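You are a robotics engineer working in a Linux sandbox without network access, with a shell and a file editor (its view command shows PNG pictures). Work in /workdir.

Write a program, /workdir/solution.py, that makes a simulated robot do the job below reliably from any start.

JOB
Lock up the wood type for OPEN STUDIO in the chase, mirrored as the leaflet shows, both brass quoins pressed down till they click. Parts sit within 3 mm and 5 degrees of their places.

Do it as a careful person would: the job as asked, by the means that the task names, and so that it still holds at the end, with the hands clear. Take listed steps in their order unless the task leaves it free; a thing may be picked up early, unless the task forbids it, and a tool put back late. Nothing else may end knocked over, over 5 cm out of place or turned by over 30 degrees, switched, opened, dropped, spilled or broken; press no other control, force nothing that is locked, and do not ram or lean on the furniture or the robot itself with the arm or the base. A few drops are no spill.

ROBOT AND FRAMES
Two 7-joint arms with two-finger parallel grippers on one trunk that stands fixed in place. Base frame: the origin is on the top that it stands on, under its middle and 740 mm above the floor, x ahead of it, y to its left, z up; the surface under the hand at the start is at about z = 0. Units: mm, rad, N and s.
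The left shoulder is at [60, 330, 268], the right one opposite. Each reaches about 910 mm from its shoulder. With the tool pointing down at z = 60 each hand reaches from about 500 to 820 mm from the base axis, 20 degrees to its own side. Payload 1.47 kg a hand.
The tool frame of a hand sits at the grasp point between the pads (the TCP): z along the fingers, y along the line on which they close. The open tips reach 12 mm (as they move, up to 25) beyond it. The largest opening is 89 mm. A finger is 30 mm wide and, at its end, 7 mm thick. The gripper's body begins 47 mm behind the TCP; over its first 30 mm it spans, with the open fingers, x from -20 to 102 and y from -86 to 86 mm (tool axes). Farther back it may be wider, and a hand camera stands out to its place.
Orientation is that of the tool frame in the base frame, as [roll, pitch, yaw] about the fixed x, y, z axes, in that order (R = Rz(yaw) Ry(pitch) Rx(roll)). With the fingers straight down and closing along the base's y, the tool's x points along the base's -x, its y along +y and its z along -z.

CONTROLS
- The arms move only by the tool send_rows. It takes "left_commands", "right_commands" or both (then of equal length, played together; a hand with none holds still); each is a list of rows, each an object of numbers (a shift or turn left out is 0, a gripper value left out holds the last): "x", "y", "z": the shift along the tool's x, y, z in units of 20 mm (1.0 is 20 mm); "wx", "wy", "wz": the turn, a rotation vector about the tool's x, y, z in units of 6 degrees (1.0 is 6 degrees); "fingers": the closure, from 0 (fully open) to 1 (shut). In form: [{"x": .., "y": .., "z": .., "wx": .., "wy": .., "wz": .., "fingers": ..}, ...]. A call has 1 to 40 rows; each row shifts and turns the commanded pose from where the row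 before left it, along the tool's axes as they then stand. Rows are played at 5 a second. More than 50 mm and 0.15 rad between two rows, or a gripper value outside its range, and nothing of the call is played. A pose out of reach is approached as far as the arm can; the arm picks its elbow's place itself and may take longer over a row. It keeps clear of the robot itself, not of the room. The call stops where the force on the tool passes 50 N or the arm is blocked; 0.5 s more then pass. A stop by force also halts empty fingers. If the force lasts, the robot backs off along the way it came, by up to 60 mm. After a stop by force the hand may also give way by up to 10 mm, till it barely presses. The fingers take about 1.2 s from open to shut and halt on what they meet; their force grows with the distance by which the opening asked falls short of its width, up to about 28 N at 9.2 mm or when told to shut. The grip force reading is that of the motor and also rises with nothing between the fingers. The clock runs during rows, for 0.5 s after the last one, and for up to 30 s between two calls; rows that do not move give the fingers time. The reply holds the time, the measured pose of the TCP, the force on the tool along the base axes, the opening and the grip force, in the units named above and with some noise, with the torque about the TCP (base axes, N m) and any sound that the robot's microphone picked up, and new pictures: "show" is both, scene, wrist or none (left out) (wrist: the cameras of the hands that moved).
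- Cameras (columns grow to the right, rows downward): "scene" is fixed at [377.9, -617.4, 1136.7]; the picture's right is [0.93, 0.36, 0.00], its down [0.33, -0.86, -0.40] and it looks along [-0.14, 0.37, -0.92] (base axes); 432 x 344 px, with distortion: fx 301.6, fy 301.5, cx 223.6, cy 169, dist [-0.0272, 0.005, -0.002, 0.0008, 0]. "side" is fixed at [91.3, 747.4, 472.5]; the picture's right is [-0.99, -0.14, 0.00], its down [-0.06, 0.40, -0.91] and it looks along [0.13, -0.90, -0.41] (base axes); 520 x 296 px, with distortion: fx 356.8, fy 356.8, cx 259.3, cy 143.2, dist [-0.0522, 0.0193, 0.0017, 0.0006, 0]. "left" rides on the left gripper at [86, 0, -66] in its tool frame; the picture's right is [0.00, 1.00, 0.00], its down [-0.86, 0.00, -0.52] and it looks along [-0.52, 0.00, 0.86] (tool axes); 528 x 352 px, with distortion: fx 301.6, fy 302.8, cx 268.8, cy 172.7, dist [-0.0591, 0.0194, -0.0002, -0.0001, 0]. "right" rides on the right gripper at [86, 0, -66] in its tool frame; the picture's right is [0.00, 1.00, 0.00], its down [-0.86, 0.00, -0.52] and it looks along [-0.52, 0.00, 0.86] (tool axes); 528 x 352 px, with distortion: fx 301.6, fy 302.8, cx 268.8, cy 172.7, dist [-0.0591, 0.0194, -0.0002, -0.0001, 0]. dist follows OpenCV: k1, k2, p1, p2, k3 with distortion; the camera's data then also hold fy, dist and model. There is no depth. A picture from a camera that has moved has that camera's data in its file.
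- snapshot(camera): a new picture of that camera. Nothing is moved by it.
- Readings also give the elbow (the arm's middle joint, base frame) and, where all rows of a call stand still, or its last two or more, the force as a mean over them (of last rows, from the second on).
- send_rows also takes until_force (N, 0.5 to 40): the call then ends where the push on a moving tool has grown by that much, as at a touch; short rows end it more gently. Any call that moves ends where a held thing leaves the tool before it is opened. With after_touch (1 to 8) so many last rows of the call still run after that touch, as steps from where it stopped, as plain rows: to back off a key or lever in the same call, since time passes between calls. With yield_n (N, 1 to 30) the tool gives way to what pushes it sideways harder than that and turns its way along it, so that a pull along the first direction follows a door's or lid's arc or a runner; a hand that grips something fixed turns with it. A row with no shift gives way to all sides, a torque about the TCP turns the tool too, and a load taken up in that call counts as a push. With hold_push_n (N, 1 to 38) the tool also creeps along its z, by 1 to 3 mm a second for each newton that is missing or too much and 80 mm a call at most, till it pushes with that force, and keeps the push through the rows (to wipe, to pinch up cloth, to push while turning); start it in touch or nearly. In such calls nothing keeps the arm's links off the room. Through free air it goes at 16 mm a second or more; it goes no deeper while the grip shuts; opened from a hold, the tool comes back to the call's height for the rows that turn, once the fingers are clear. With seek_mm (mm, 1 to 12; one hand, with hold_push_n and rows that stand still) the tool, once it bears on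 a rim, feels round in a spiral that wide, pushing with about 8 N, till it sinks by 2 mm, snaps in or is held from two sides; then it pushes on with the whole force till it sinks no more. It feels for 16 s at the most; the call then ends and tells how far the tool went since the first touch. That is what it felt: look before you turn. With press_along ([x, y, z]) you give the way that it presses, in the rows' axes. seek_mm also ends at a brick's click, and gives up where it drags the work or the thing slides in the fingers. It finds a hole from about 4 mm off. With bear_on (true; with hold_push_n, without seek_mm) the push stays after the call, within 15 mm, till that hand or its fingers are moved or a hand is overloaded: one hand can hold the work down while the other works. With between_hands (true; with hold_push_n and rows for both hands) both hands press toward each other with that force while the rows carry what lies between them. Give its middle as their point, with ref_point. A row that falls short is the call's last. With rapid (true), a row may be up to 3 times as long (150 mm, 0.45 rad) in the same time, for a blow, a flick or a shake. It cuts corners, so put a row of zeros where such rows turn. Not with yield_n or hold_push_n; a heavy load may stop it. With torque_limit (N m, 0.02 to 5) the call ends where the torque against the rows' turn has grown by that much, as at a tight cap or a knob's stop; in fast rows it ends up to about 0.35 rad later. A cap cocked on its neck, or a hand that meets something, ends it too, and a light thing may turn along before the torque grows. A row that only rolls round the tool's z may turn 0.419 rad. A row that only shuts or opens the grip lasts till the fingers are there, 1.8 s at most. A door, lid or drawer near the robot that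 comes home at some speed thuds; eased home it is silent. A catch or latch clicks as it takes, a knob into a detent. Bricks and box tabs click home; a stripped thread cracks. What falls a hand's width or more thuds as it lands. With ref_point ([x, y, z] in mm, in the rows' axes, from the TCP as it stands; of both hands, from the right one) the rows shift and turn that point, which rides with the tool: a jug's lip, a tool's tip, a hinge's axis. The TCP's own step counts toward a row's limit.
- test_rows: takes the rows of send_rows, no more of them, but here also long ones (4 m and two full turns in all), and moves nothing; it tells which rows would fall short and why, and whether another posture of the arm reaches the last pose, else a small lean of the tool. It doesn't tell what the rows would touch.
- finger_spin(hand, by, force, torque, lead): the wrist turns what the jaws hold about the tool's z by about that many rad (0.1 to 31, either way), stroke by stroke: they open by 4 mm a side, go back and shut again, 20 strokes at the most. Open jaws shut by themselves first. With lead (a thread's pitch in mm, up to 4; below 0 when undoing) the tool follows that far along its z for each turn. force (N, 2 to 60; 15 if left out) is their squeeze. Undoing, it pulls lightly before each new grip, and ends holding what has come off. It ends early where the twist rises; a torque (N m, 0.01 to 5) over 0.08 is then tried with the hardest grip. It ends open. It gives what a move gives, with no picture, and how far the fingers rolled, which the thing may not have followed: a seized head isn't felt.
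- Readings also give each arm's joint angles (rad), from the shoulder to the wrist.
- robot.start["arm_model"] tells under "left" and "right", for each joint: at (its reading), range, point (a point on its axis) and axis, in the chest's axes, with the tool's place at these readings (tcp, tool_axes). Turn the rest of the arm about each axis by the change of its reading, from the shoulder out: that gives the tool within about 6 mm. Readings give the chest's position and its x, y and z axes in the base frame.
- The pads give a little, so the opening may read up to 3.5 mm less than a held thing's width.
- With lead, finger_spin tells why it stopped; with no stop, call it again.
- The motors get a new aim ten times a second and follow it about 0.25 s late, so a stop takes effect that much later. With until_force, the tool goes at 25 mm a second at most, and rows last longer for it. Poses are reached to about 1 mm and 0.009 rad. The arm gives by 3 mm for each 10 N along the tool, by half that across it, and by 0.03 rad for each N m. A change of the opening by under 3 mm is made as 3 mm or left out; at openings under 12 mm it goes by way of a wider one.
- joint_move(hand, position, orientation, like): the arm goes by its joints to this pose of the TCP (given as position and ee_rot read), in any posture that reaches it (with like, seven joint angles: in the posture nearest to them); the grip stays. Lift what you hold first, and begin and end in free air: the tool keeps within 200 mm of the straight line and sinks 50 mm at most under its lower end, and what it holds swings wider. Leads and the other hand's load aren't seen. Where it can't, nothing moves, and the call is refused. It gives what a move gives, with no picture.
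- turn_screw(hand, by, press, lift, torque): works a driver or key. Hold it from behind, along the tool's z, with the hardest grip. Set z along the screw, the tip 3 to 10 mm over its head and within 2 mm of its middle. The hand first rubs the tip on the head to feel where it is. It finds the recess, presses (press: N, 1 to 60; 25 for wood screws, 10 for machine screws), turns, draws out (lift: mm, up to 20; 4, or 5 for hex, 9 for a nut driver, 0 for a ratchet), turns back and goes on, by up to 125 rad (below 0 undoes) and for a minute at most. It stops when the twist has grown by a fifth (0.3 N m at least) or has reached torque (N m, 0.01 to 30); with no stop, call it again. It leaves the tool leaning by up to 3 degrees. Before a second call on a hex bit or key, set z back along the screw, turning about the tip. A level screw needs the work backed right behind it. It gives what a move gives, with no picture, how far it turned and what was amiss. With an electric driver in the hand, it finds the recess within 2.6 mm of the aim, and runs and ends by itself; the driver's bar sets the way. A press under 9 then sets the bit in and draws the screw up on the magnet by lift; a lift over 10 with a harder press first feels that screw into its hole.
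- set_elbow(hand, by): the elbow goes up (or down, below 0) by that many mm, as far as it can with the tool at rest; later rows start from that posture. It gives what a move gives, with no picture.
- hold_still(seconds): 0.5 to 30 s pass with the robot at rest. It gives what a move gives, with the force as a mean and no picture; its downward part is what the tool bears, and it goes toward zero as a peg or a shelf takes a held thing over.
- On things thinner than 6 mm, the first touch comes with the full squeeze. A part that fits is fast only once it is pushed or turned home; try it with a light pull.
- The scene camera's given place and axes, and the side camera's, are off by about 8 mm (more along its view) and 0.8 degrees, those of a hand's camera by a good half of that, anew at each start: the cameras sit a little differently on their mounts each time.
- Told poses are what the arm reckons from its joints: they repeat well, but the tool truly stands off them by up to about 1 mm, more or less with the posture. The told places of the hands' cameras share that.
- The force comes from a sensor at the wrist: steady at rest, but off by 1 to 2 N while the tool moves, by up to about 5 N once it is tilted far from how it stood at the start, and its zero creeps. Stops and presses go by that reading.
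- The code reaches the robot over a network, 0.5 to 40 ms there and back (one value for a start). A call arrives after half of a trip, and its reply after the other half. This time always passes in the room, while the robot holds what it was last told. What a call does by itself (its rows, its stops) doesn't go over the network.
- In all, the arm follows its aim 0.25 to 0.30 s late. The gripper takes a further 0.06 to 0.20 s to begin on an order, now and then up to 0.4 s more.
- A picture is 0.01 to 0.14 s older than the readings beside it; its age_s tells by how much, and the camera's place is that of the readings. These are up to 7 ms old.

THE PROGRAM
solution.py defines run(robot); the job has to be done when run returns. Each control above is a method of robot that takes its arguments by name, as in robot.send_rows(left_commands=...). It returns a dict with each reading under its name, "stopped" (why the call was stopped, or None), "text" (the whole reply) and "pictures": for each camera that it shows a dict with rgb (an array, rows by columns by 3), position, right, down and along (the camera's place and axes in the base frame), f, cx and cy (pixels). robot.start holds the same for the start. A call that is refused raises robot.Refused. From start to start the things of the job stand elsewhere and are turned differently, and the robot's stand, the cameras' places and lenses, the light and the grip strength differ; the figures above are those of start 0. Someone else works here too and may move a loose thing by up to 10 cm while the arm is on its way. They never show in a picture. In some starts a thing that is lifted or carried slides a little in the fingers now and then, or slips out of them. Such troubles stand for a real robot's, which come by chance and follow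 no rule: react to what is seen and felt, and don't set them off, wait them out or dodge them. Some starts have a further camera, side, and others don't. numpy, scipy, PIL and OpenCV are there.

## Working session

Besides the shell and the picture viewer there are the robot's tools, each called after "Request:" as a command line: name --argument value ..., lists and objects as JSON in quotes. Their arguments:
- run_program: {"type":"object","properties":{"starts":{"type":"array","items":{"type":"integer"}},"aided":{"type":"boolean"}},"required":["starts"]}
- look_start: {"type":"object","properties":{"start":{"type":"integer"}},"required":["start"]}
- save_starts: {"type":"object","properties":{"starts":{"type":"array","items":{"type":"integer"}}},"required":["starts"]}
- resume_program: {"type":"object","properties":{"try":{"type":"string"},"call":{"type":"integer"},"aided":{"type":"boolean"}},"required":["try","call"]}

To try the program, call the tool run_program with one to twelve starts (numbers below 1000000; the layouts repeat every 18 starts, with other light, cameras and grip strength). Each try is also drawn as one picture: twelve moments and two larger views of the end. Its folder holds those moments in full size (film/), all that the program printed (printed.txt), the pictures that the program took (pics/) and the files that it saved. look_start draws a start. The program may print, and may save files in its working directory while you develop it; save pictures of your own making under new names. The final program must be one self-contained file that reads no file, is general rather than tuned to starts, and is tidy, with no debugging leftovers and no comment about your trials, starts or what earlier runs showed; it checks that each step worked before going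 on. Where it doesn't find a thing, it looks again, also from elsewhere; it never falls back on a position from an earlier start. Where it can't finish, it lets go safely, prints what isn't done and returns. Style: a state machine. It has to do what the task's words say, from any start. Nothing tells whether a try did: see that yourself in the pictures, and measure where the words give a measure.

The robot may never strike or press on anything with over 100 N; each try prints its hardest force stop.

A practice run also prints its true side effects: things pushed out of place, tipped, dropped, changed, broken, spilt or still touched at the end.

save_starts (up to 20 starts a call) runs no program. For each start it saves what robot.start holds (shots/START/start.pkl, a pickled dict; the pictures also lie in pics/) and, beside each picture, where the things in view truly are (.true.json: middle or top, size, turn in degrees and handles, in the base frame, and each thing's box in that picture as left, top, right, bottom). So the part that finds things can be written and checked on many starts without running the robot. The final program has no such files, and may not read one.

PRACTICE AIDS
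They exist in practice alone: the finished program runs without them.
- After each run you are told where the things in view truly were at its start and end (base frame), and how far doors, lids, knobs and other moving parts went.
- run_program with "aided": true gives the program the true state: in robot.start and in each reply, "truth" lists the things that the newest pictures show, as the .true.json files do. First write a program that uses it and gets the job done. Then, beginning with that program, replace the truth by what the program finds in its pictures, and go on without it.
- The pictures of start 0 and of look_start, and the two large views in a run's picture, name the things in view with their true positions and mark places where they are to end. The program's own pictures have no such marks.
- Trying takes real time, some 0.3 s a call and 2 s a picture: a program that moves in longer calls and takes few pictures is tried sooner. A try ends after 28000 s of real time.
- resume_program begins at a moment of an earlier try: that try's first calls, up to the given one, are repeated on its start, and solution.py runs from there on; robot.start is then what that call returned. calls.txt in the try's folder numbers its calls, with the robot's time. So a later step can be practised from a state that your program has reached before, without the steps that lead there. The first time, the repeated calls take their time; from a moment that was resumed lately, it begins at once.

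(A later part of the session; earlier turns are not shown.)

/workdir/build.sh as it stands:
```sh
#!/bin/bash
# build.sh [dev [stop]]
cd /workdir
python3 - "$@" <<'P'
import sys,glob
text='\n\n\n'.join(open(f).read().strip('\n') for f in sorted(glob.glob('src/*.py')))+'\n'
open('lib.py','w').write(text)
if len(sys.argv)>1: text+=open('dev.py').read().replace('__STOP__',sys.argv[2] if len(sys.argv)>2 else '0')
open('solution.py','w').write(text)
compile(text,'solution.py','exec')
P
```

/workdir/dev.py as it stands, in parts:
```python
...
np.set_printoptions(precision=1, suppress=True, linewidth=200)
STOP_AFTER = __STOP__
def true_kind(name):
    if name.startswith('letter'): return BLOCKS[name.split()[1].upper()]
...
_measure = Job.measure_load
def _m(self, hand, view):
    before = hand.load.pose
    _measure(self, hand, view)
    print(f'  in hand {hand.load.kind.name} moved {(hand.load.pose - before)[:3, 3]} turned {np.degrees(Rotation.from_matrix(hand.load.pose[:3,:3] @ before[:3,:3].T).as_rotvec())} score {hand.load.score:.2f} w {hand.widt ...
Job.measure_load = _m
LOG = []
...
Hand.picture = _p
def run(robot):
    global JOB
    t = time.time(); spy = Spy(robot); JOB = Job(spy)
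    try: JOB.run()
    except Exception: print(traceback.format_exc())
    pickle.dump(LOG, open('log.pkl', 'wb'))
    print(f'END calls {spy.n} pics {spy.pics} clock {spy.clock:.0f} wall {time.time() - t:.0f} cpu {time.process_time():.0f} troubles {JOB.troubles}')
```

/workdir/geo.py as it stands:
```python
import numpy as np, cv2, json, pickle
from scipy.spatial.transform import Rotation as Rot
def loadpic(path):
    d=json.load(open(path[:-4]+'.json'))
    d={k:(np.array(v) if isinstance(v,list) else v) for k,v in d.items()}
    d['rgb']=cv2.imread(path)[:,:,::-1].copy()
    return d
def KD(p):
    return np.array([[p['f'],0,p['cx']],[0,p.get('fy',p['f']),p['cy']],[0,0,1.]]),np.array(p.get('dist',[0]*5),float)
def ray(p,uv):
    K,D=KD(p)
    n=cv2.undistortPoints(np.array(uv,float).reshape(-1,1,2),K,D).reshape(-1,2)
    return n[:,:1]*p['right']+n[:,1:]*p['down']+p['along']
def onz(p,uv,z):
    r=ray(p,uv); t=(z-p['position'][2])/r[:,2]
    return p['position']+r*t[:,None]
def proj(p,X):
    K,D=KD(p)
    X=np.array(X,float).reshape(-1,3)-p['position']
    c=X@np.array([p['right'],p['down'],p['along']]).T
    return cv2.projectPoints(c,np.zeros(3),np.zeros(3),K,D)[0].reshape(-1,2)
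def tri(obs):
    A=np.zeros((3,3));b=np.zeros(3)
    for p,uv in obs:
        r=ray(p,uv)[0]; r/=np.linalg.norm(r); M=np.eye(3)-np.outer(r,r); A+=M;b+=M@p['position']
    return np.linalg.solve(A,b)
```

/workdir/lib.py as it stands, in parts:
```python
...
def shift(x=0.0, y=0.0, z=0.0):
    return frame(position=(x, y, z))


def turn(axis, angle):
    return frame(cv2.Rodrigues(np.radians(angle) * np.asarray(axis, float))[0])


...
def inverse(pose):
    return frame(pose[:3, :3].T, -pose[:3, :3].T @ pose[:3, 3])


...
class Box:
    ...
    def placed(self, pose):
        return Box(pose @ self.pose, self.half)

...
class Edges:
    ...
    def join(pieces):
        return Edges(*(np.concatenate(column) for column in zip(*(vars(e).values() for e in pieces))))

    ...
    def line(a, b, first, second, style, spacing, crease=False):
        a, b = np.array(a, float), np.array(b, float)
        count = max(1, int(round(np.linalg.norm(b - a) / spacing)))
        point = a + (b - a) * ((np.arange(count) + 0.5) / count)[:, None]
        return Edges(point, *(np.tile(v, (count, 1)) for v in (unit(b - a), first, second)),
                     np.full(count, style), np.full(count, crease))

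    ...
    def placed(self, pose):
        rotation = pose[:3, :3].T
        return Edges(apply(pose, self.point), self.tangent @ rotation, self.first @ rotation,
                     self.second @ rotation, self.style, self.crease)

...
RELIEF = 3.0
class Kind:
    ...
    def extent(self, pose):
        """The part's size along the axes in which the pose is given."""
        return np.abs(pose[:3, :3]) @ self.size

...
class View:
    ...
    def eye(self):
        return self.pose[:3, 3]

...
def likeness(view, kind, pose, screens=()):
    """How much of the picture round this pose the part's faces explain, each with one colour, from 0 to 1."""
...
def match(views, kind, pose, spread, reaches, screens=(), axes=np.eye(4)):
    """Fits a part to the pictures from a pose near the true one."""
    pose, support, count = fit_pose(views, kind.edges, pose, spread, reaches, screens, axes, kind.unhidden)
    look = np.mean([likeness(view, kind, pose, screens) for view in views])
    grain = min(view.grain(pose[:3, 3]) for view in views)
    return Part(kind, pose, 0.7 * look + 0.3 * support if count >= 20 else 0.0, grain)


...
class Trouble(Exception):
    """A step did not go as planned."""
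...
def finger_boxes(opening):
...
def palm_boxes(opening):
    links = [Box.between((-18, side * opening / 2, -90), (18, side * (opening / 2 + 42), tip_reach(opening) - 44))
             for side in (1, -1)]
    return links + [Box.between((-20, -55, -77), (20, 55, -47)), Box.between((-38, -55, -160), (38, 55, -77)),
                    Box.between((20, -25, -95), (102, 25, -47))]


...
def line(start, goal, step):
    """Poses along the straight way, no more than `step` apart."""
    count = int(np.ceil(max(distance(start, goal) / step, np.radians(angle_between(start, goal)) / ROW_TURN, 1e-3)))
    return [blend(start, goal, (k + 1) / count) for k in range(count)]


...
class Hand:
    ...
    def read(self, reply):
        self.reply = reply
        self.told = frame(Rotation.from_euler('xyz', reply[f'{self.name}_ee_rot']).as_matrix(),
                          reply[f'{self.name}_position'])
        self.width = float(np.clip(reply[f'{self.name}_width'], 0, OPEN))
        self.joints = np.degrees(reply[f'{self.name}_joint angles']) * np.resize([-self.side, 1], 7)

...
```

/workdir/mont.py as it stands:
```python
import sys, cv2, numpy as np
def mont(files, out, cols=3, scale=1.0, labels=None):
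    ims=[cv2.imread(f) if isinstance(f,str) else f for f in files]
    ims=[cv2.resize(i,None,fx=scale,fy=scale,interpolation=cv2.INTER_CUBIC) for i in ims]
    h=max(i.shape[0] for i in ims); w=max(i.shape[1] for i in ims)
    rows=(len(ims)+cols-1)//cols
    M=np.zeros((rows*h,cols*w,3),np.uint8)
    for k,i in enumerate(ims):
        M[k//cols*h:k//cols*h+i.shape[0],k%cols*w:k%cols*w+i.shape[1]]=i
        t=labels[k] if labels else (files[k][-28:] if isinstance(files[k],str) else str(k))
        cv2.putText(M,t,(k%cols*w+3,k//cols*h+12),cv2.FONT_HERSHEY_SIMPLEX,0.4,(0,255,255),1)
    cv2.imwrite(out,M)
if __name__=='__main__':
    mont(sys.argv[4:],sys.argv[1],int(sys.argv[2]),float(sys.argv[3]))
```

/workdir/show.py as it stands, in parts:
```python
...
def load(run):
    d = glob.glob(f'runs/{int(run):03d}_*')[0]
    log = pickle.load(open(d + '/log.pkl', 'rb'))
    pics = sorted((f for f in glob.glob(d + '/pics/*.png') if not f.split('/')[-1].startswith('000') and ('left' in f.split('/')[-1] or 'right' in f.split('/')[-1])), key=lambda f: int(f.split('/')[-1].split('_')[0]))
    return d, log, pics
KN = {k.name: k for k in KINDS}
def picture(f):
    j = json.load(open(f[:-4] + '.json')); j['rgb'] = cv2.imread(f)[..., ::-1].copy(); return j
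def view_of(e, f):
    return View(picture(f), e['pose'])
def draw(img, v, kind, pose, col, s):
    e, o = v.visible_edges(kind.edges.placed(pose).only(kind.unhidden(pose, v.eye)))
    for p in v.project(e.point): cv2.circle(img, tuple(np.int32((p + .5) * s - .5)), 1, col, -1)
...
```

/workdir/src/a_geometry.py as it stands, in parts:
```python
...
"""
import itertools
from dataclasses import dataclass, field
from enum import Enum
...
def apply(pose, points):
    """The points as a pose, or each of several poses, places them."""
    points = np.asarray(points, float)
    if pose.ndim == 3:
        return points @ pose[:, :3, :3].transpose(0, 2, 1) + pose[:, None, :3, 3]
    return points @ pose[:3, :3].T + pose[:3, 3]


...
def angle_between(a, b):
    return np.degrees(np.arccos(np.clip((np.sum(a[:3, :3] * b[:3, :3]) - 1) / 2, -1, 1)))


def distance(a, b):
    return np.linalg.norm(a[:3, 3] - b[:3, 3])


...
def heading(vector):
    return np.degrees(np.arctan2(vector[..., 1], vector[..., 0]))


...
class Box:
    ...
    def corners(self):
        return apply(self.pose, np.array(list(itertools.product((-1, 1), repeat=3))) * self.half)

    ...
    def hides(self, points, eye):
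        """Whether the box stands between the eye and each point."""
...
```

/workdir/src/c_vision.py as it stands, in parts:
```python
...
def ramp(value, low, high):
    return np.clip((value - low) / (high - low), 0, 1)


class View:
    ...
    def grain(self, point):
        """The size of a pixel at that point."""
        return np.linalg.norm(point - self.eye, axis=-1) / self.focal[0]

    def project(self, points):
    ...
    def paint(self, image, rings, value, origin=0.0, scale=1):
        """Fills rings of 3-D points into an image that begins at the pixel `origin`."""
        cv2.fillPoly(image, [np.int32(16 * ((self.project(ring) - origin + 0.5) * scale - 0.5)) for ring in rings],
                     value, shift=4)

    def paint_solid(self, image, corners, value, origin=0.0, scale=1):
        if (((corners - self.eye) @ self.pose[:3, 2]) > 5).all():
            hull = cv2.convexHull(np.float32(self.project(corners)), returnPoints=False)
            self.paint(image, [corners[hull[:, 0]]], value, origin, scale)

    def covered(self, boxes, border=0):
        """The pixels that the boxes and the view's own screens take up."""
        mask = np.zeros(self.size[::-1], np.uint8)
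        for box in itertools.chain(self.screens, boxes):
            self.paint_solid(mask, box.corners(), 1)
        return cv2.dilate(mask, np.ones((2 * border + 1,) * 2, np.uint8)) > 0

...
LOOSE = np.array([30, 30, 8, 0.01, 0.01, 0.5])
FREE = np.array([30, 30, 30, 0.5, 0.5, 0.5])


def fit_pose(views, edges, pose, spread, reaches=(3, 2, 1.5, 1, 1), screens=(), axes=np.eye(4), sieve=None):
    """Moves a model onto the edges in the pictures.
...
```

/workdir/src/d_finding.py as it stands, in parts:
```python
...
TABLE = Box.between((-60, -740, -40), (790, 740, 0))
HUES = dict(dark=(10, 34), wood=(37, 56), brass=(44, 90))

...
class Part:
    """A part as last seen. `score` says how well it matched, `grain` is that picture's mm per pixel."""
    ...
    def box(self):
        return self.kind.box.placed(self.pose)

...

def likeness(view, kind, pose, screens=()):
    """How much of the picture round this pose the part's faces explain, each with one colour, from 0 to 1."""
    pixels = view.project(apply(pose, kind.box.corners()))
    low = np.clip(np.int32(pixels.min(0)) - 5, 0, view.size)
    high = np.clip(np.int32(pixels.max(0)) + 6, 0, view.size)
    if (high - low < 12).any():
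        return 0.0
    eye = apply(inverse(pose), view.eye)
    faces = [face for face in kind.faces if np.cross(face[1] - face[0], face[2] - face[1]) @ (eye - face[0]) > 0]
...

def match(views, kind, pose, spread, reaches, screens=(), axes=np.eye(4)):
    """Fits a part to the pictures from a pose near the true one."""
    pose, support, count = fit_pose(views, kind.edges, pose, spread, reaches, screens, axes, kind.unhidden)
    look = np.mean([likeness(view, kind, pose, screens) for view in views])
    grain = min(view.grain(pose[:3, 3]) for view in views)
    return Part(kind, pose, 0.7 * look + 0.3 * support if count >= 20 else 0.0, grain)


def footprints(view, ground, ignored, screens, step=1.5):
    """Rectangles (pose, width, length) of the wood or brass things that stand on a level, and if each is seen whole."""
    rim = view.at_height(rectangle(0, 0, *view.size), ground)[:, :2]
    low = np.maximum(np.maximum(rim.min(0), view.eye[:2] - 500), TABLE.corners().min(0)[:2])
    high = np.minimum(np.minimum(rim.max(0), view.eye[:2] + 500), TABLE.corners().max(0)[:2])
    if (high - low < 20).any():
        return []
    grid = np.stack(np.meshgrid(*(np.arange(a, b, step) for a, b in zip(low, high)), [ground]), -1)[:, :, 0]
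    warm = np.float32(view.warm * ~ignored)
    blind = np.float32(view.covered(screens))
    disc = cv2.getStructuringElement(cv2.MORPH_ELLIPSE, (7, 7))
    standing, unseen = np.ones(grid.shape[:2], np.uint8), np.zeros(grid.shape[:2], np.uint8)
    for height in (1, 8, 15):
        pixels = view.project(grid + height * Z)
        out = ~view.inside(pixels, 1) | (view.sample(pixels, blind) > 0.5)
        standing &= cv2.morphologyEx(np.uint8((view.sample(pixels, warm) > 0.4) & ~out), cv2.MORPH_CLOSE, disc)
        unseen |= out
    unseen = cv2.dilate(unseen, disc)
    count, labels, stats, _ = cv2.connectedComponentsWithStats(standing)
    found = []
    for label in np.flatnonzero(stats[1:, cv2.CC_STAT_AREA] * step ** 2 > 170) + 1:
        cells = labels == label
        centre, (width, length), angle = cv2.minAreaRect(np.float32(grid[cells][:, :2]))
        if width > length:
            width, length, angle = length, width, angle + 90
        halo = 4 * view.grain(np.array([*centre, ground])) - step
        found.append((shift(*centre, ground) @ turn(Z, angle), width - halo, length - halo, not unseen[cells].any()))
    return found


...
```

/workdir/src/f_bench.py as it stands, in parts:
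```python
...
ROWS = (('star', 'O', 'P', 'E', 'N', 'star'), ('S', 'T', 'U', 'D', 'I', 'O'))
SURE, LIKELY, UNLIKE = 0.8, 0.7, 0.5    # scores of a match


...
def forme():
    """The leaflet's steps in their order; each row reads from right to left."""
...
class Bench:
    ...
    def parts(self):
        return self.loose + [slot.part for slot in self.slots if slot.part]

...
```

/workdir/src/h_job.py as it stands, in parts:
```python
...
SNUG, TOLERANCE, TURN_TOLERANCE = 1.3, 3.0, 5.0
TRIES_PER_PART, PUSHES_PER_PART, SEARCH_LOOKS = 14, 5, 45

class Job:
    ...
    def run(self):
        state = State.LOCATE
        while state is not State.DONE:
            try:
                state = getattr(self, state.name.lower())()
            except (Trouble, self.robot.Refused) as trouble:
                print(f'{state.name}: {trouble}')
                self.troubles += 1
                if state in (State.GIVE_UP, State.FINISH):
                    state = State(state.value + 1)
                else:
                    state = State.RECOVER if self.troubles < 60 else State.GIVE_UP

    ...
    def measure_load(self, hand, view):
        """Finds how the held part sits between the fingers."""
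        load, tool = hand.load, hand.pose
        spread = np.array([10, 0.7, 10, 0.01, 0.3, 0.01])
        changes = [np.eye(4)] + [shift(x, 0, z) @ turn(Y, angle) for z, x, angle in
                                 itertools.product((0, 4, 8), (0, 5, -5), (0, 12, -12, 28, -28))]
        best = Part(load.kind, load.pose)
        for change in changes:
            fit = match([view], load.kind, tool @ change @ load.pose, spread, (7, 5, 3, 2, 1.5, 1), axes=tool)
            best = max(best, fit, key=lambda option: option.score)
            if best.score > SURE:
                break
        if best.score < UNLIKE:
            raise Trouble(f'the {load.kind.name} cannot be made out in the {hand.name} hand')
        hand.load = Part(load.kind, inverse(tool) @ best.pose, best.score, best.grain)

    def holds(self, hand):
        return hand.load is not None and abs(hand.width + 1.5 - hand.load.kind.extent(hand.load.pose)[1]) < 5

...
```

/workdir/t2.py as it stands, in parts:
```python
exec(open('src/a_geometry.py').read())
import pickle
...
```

View /workdir/v/show.png

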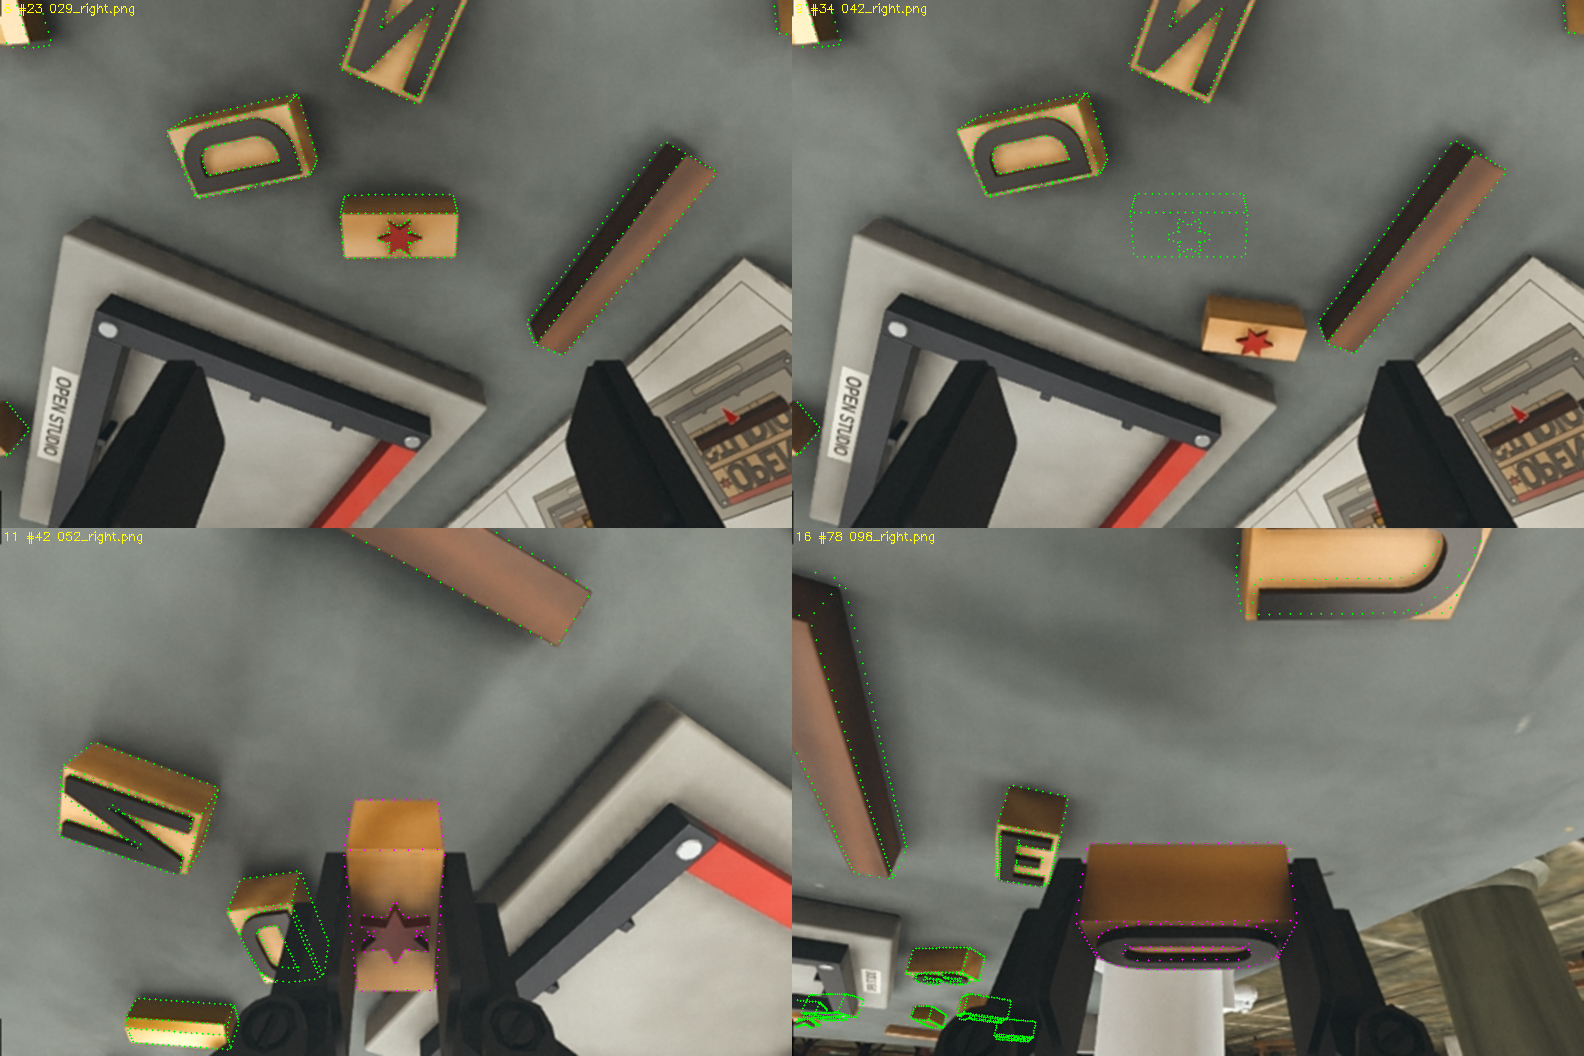

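```bash
cd /workdir && cat > t11.py <<'E'
from show import *
np.set_printoptions(precision=1, suppress=True)
d,log,pics=load(8); ims=[]
for i in (11,16):
    e=log[i]; v=view_of(e,pics[i]); tool=e['tool']; op=e['width']+2
    v.screens=[b.placed(tool) for b in finger_boxes(op)+palm_boxes(op)[:2]]
    kind,lp=KN[e['load'][0]],e['load'][1]
    spread = np.array([10, 0.7, 10, 0.01, 0.3, 0.01])
    changes = [np.eye(4)] + [shift(x, 0, z) @ turn(Y, angle) for z, x, angle in itertools.product((0, 4, 8), (0, 5, -5), (0, 12, -12, 28, -28))]
    fits=[match([v],kind,tool@c@lp,spread,(7,5,3,2,1.5,1),axes=tool) for c in changes]
    for f in [fits[0]]+sorted(fits,key=lambda f:-f.score)[:4]:
        p=inverse(tool)@f.pose
        print(i,round(f.score,2),round(likeness(v,kind,f.pose),2),(p-lp)[:3,3],np.degrees(Rotation.from_matrix(p[:3,:3]@lp[:3,:3].T).as_rotvec()))
    for pose in (tool@lp,max(fits,key=lambda f:f.score).pose):
        s=5; img=cv2.resize(picture(pics[i])['rgb'],None,fx=s,fy=s,interpolation=cv2.INTER_CUBIC); draw(img,v,kind,pose,(0,255,0),s)
        ims.append(np.ascontiguousarray(img[165*s:320*s,175*s:355*s,::-1]))
mont(ims,'v/a.png',2,0.8)
E
python3 t11.py
```

```text
11 0.58 0.56 [-2.3 -0.1  1.8] [-0.2 -0.7  0.4]
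11 0.65 0.77 [-1.3  0.4  9.7] [-0.2 25.  -0.6]
11 0.65 0.77 [-1.1  0.4  9.5] [-0.2 25.4 -0.5]
11 0.65 0.77 [-1.2  0.4  9.6] [-0.2 25.1 -0.6]
11 0.65 0.77 [-1.2  0.4  9.6] [-0.2 25.1 -0.6]
16 0.65 0.69 [-1.4 -0.1  2.4] [-0.1  4.4  0.3]
16 0.71 0.72 [-2.5  0.4  8.4] [-0.2 19.4  0.3]
16 0.7 0.71 [-2.5  0.4  8.4] [-0.3 19.4  0.2]
16 0.7 0.71 [-2.5  0.4  8.4] [-0.2 19.4  0.2]
16 0.7 0.71 [-2.4  0.3  8.3] [-0.2 19.5  0.2]
```

View /workdir/v/a.png

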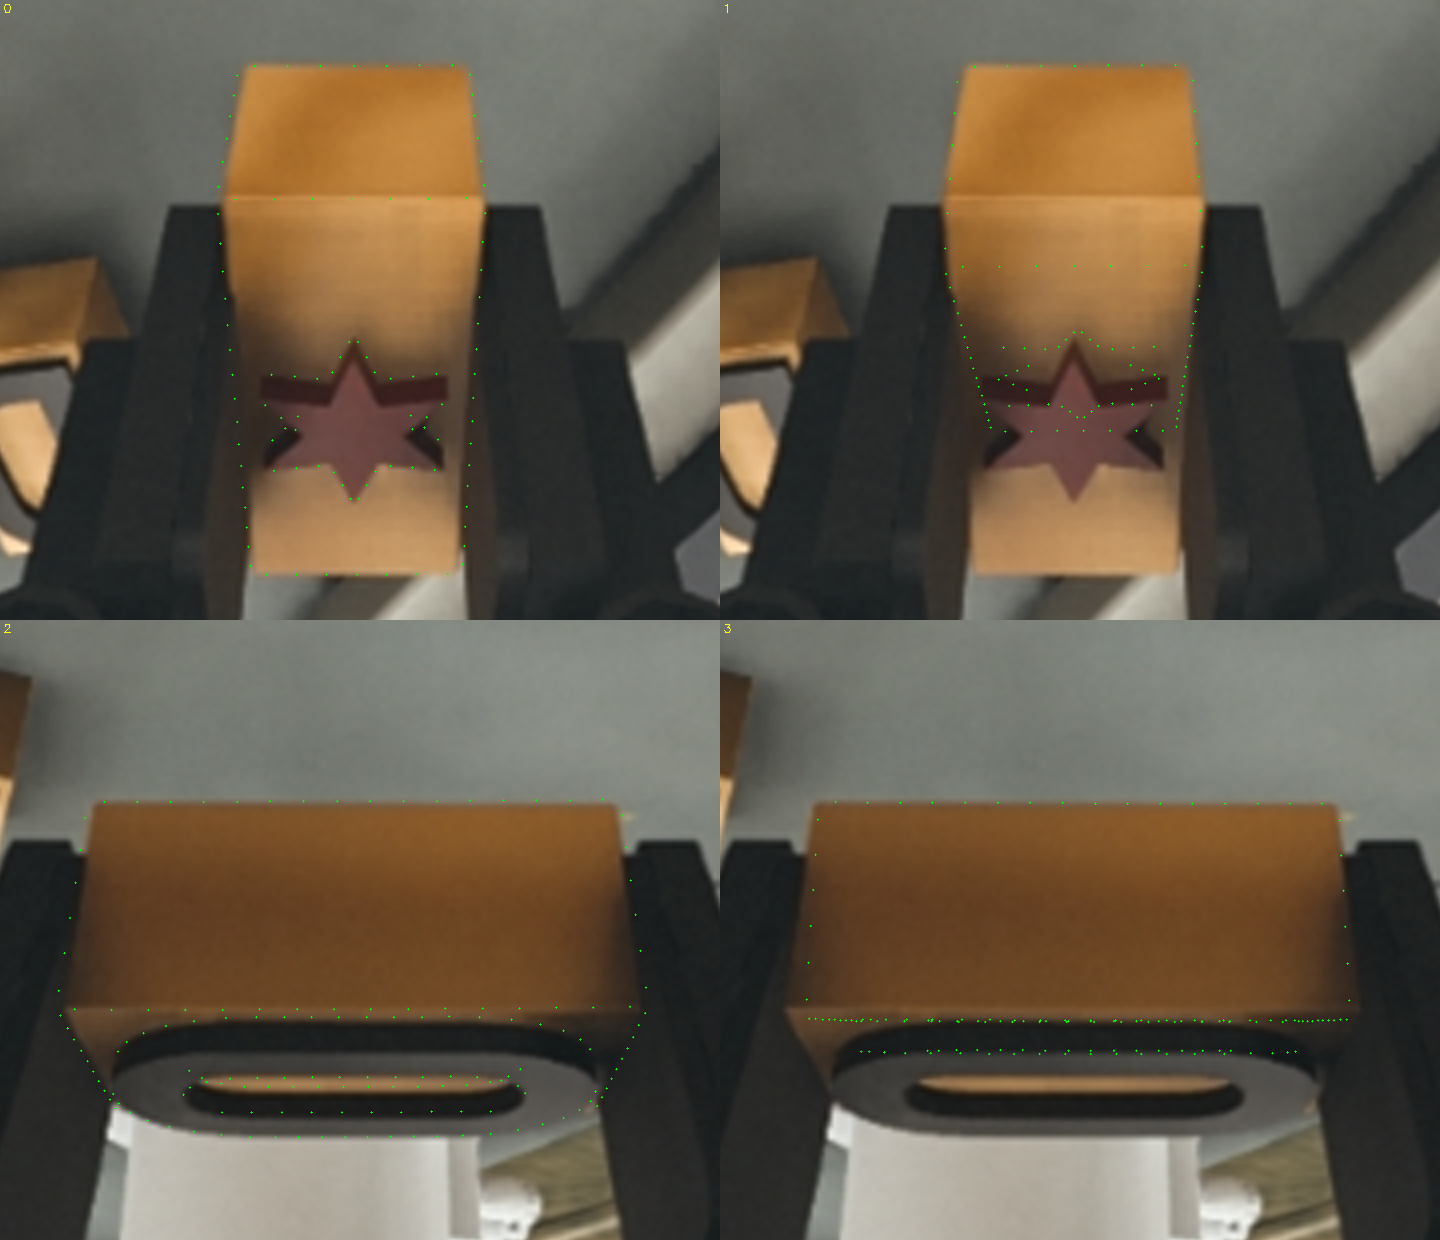

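```bash
cd /workdir && cat > t12.py <<'E'
from show import *
ims=[]
for run,idx in ((8,(11,13,16)),(7,(9,12,14))):
    d,log,pics=load(run)
    for i in idx:
        e=log[i]; v=view_of(e,pics[i])
        c=v.chroma.sum(2)
        ims.append(cv2.applyColorMap(np.uint8(np.clip(c/1.5,0,1)*255),cv2.COLORMAP_JET)[140:340,140:400])
        ims.append(picture(pics[i])['rgb'][140:340,140:400,::-1].copy())
mont(ims,'v/a.png',4,1.5)
E
python3 t12.py
```

```text
(no output)
```

View /workdir/v/a.png

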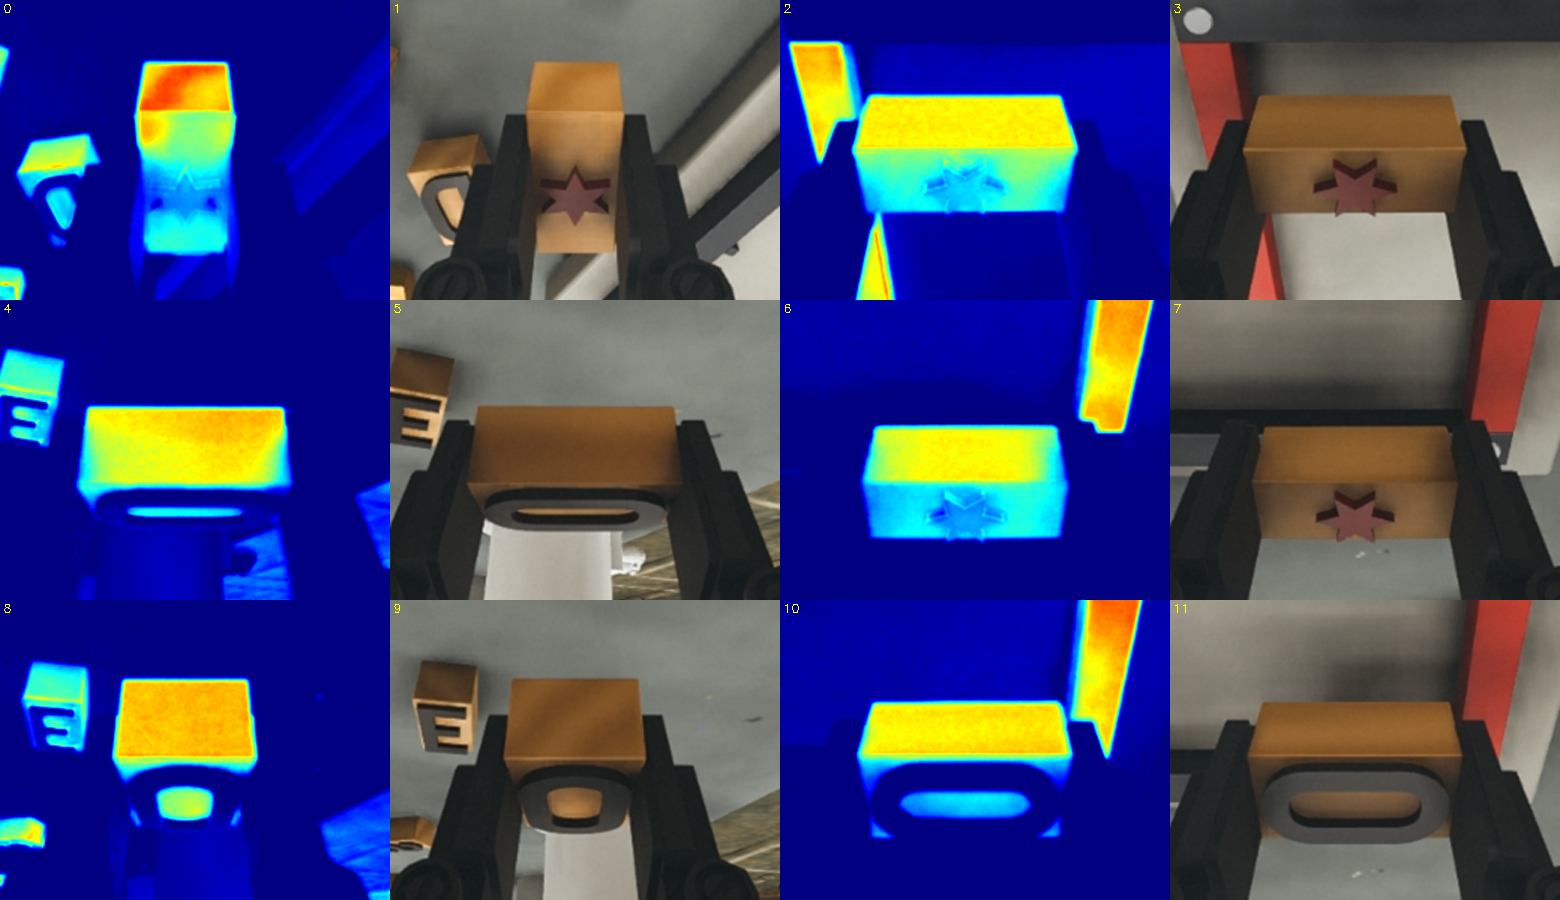

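```bash
cd /workdir && python3 - <<'E'
import re
p='src/d_finding.py'; s=open(p).read()
a=s.index('def likeness('); b=s.index('def match(')
s=s[:a]+'''def window_round(view, box, border):
    """The first pixel and the one past the last of the picture's piece that holds the box."""
    pixels = view.project(box.corners())
    return (np.clip(np.int32(pixels.min(0)) - border, 0, view.size),
            np.clip(np.int32(pixels.max(0)) + border + 1, 0, view.size))


def drawing(view, kind, pose, low, high):
    """The part drawn into a piece of the picture: a layer each for ground, letter face, letter flanks and sides."""
    eye = apply(inverse(pose), view.eye)
    faces = [face for face in kind.faces if np.cross(face[1] - face[0], face[2] - face[1]) @ (eye - face[0]) > 0]
    labels = np.zeros(3 * (high - low)[::-1], np.uint8)
    for label, face in enumerate(faces, 3):
        view.paint(labels, [apply(pose, face)], label, low, 3)
    body, facing = labels > 0, eye[2] > kind.size[2] / 2
    for depth in np.linspace(RELIEF, 0, 4) if kind.glyph else ():
        rings = [apply(pose, np.c_[ring, np.full(len(ring), kind.size[2] / 2 - depth)]) for ring in kind.glyph]
        relief = np.zeros_like(labels)
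        view.paint(relief, rings, 1, low, 3)
        labels[(relief > 0) & (facing | ~body)] = 1 if facing and depth == 0 else 2
    return np.stack([cv2.resize(np.uint8(labels == label) * 255, tuple(high - low), interpolation=cv2.INTER_AREA)
                     for label in range(3 + len(faces))], -1) / np.float32(255)


def likeness(view, kind, pose, screens=()):
    """How much of the picture round this pose the part's faces explain, each with one colour, from 0 to 1."""
    low, high = window_round(view, kind.box.placed(pose), 5)
    if (high - low < 12).any():
        return 0.0
    layers = drawing(view, kind, pose, low, high)
    outline = layers[..., 0] < 0.5
    use = cv2.dilate(np.uint8(outline), np.ones((9, 9))) > 0
    core = apply(pose, kind.core)
    for screen in itertools.chain(view.screens, screens):
        mask = np.zeros(use.shape, np.uint8)
        view.paint_solid(mask, screen.corners(), 1, low)
        if mask.any():
            use &= (cv2.dilate(mask, np.ones((3, 3))) == 0) | (outline & ~screen.hides(core, view.eye).any())
    if (use & outline).sum() < 60:
        return 0.0
    window = np.s_[low[1]:high[1], low[0]:high[0]]
    rgb, chromas = view.rgb[window][use], view.chroma[window][use]
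    total = unexplained = 0.0
    for blur, seen in ((1.0, rgb.mean(1, keepdims=True)), (1.4, 1.5 * np.diff(rgb, axis=1))):
        drawn = cv2.GaussianBlur(layers, (0, 0), blur)[use]
        ridge = 0.05 * np.eye(drawn.shape[1])
        seen = seen - seen.mean(0)
        unexplained += ((seen - drawn @ np.linalg.solve(drawn.T @ drawn + ridge, drawn.T @ seen)) ** 2).sum()
        total += (seen ** 2).sum() + 9 * len(seen)
    matter = drawn[:, 3:].sum(1) ** 4
    chroma = matter @ chromas / max(matter.sum(), 1e-6)
    least, most = HUES[kind.stuff]
    off_hue = max(least - heading(chroma), heading(chroma) - most)
    fitting = ramp(chroma.sum(), 0.08, 0.2) * (1 - 0.4 * ramp(off_hue, 0, 10))
    if kind.glyph and drawn[:, 1].max() > 0.7:
        ink = drawn[:, 1] ** 4 @ chromas / (drawn[:, 1] ** 4).sum()
        fitting *= 0.6 + 0.4 * ramp(ink[0] - chroma[0] if kind.name == 'star' else (chroma - ink).sum(), 0, 0.08)
    return fitting * (1 - unexplained / total)


'''+s[b:]
a=s.index('def footprints(')
s=s[:a]+'''def match_held(view, tool, load, behind):
    """Finds a part in the jaws, which let it slide along the pads and turn about the closing line."""
    kind, open_view = load.kind, copy.copy(view)
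    open_view.screens = []
    low, high = window_round(view, Box(tool @ shift(*load.middle), kind.extent(load.pose) / 2 + (14, 0, 12)), 3)
    window = np.s_[low[1]:high[1], low[0]:high[0]]
    warm, use = view.warm[window], ~open_view.covered(behind, 2)[window]

    def fit(change, reaches):
        pose, support, count = fit_pose([open_view], kind.edges, tool @ change @ load.pose, IN_JAWS, reaches,
                                        axes=tool, sieve=kind.unhidden)
        layers = drawing(view, kind, pose, low, high)
        matter, weight = layers[..., 3:].sum(2), use * (1 - (kind.name == 'star') * layers[..., 1:3].sum(2))
        overlap = (np.minimum(matter, warm) * weight).sum() / ((np.maximum(matter, warm) * weight).sum() + 1)
        pose = inverse(tool) @ pose
        doubt = 0.004 * distance(pose, load.pose) + 0.002 * angle_between(pose, load.pose)
        return Part(kind, pose, 0.6 * overlap + 0.4 * support - doubt if count >= 20 else 0.0, view.grain(tool[:3, 3]))

    best = fit(np.eye(4), (3, 2, 1.5, 1, 1))
    for z, x, angle in itertools.product((0, 4, 8), (0, 5, -5), (0, 12, -12, 28, -28)):
        if best.score < SURE:
            best = max(best, fit(shift(x, 0, z) @ turn(Y, angle), (6, 4, 3, 2, 1.5, 1)), key=lambda part: part.score)
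    return best


'''+s[a:]
s=s.replace("HUES = dict(","SURE, LIKELY, UNLIKE = 0.8, 0.7, 0.5    # scores of a match\nHUES = dict(")
open(p,'w').write(s)
p='src/f_bench.py'; s=open(p).read()
s=s.replace("SURE, LIKELY, UNLIKE = 0.8, 0.7, 0.5    # scores of a match\n","")
open(p,'w').write(s)
p='src/c_vision.py'; s=open(p).read()
s=s.replace("FREE = np.array([30, 30, 30, 0.5, 0.5, 0.5])\n","FREE = np.array([30, 30, 30, 0.5, 0.5, 0.5])\nIN_JAWS = np.array([3, 0.7, 3, 0.01, 0.1, 0.01])\n")
open(p,'w').write(s)
p='src/a_geometry.py'; s=open(p).read()
s=s.replace("import itertools\nfrom dataclasses import dataclass, field","import copy\nimport itertools\nfrom dataclasses import dataclass")
open(p,'w').write(s)
p='src/h_job.py'; s=open(p).read()
a=s.index("        load, tool = hand.load, hand.pose\n"); b=s.index("    def holds(")
s=s[:a]+'''        fit = match_held(view, hand.pose, hand.load, [part.body for part in self.bench.parts()])
        if fit.score < UNLIKE:
            raise Trouble(f'the {fit.kind.name} cannot be made out in the {hand.name} hand')
        hand.load = fit

'''+s[b:]
open(p,'w').write(s)
E
./build.sh dev 0; cat > t11.py <<'E'
from show import *
import time
np.set_printoptions(precision=1, suppress=True)
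for run in sys.argv[1:]:
  d,log,pics=load(run)
  for i,e in enumerate(log):
    if not e['load']: continue
    v=view_of(e,pics[i]); tool=e['tool']; op=e['width']+2
    kind,lp=KN[e['load'][0]],e['load'][1]
    behind=[KN[n].body.placed(p) for n,p,_,_ in e['loose']]+[s.kind.body.placed(x[0]) for s,x in zip(forme(),e['slots']) if x]
    for ch in (np.eye(4),shift(0,0,-4),shift(3,0,-3)@turn(Y,10),shift(-4,0,-6)@turn(Y,-20)):
        t=time.time(); f=match_held(v,tool,Part(kind,ch@lp),behind); p=f.pose
        print(run,i,kind.name,round(f.score,2),(p-lp)[:3,3],np.degrees(Rotation.from_matrix(p[:3,:3]@lp[:3,:3].T).as_rotvec()),round(time.time()-t,1))
E
python3 t11.py 7 8
```

```text
7 9 star 0.88 [-0.7 -0.1  1.2] [-0.1  1.1  0.2] 0.0
7 9 star 0.87 [-0.7 -0.1  1.2] [-0.1  1.1  0.2] 0.0
7 9 star 0.84 [-0.7 -0.1  1.2] [-0.1  1.2  0.2] 0.0
7 9 star 0.79 [-0.7 -0.1  1.2] [-0.1  1.   0.2] 0.5
7 12 O 0.74 [-0.4 -0.   0.4] [-0.1 -1.   0.4] 0.6
7 12 O 0.73 [-0.4 -0.   0.4] [-0.1 -0.9  0.3] 0.6
7 12 O 0.69 [-0.5 -0.   0.5] [-0.  -1.   0.3] 0.6
7 12 O 0.67 [-0.3 -0.   0.3] [-0.1 -0.8  0.3] 0.6
7 14 O 0.73 [ 0.1 -0.   0.8] [-0.1 -0.3  0.2] 0.6
7 14 O 0.72 [ 0.1 -0.   0.8] [-0.1 -0.3  0.2] 0.6
7 14 O 0.68 [ 0.1 -0.   0.8] [-0.1 -0.3  0.2] 0.6
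7 14 O 0.64 [-0.1 -0.1  0.9] [-0.1 -0.4  0.2] 0.6
8 11 star 0.76 [-2.2 -0.1  1.8] [-0.2 -0.8  0.4] 0.5
8 11 star 0.75 [-2.1 -0.1  1.7] [-0.2 -0.7  0.4] 0.4
8 11 star 0.71 [-1.8 -0.1  1.5] [-0.1 -0.7  0.4] 0.5
8 11 star 0.68 [-2.3 -0.1  1.8] [-0.2 -0.8  0.4] 0.5
8 13 star 0.85 [-1.1 -0.1  0.3] [0.1 1.3 0.2] 0.0
8 13 star 0.84 [-1.1 -0.1  0.2] [0.1 1.3 0.2] 0.0
8 13 star 0.8 [-1.  -0.1  0.2] [0.1 1.5 0.1] 0.0
8 13 star 0.77 [-1.1 -0.1  0.2] [0.1 1.4 0.1] 0.5
8 16 O 0.66 [-1.3 -0.1  2.3] [-0.2  4.4  0.3] 0.6
8 16 O 0.64 [-1.3 -0.1  2.3] [-0.1  4.4  0.3] 0.6
8 16 O 0.63 [-1.3 -0.1  2.3] [-0.1  4.4  0.3] 0.6
8 16 O 0.57 [-1.4 -0.1  2.4] [-0.2  4.4  0.3] 0.6
```

```bash
cd /workdir && python3 - <<'E'
p='src/h_job.py'; s=open(p).read()
s=s.replace("self.troubles < 60","self.troubles < MOST_TROUBLES").replace("TRIES_PER_PART, PUSHES_PER_PART, SEARCH_LOOKS = 14, 5, 45","TRIES_PER_PART, PUSHES_PER_PART, SEARCH_LOOKS, MOST_TROUBLES = 14, 5, 45, 60")
open(p,'w').write(s)
p='dev.py'; s=open(p).read()
s=s.replace("STOP_AFTER = __STOP__","STOP_AFTER = __STOP__\nMOST_TROUBLES = 12")
s=s.replace("""    _measure(self, hand, view)
""","""    _measure(self, hand, view)
    LOG[-1]['measured'] = hand.load.pose
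""")
s=s.replace("def run(robot):","""import builtins
_OUT = []
def print(*a, **k):
    _OUT.append(' '.join(map(str, a)))
def run(robot):""")
s=s.replace("""    print(f'END calls""","""    open('out.txt', 'w').write('\\n'.join(_OUT) + '\\n')
    for l in [l for l in _OUT if l[:1] not in '# '][:14]: builtins.print(l[:160])
    builtins.print(f'END calls""")
open(p,'w').write(s)
E
./build.sh dev 0
```

```text
(no output)
```

Request:
run_program --starts '[0]' --aided true

```text
start 0: the program ran to its end; ended at 398 s after 249 calls; force stops 0; side effects: none; picture: runs/009_start0/film.png
truly, at the start (base frame, mm): star block middle [388.0, 36.0, 12.0], turned -61.0 degrees; letter o block middle [114.0, -471.0, 12.0], turned -114.0 degrees; letter p block middle [94.0, 73.0, 12.0], turned 96.0 degrees; letter e block middle [203.0, -475.0, 12.0], turned 10.0 degrees; letter n block middle [349.0, 113.0, 12.0], turned 5.0 degrees; star block middle [588.0, -457.0, 12.0], turned -83.0 degrees; letter s block middle [215.0, -227.0, 12.0], turned 127.0 degrees; letter t block middle [156.0, -57.0, 12.0], turned -99.0 degrees; letter u block middle [173.0, -648.0, 12.0], turned -59.0 degrees; letter d block middle [314.0, 38.0, 12.0], turned -50.0 degrees; letter i block middle [449.0, -446.0, 12.0], turned -60.0 degrees; letter o block middle [483.0, 210.0, 12.0], turned 146.0 degrees; thin reglet middle [178.0, 248.0, 6.0], turned -13.0 degrees; long spacing bar middle [279.0, -486.0, 9.0], turned -82.0 degrees; short spacing bar middle [486.0, 70.0, 9.0], turned 94.0 degrees; short quoin middle [380.0, -603.0, 8.0], turned -53.0 degrees
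truly, at the end (base frame, mm): star block middle [419.0, -256.0, 32.0], turned -90.0 degrees; letter o block middle [417.0, -228.0, 32.0], turned -91.0 degrees; letter p block middle [142.0, 30.0, 12.0], turned 101.0 degrees; letter e block middle [203.0, -475.0, 12.0], turned 10.0 degrees; letter n block middle [349.0, 113.0, 12.0], turned 5.0 degrees; star block middle [588.0, -457.0, 12.0], turned -83.0 degrees; letter s block middle [215.0, -227.0, 12.0], turned 127.0 degrees; letter t block middle [156.0, -57.0, 12.0], turned -99.0 degrees; letter u block middle [173.0, -648.0, 12.0], turned -59.0 degrees; letter d block middle [314.0, 38.0, 12.0], turned -50.0 degrees; letter i block middle [449.0, -446.0, 12.0], turned -60.0 degrees; letter o block middle [483.0, 210.0, 12.0], turned 146.0 degrees; thin reglet middle [178.0, 248.0, 6.0], turned -13.0 degrees; long spacing bar middle [279.0, -486.0, 9.0], turned -82.0 degrees; short spacing bar middle [486.0, 70.0, 9.0], turned 94.0 degrees; short quoin middle [380.0, -603.0, 8.0], turned -53.0 degrees
not done: the P is not in the chase
not done: the E is not in the chase
not done: the N is not in the chase
not done: the star is not in the chase
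not done: the reglet is not in the chase
not done: the S is not in the chase
not done: the T is not in the chase
not done: the U is not in the chase
not done: the D is not in the chase
not done: the I is not in the chase
not done: the O is not in the chase
not done: the long bar is not in the chase
not done: the short bar is not in the chase
not done: the long quoin is not in the chase
END calls 249 pics 45 clock 398 wall 245 cpu 33 troubles 0
```

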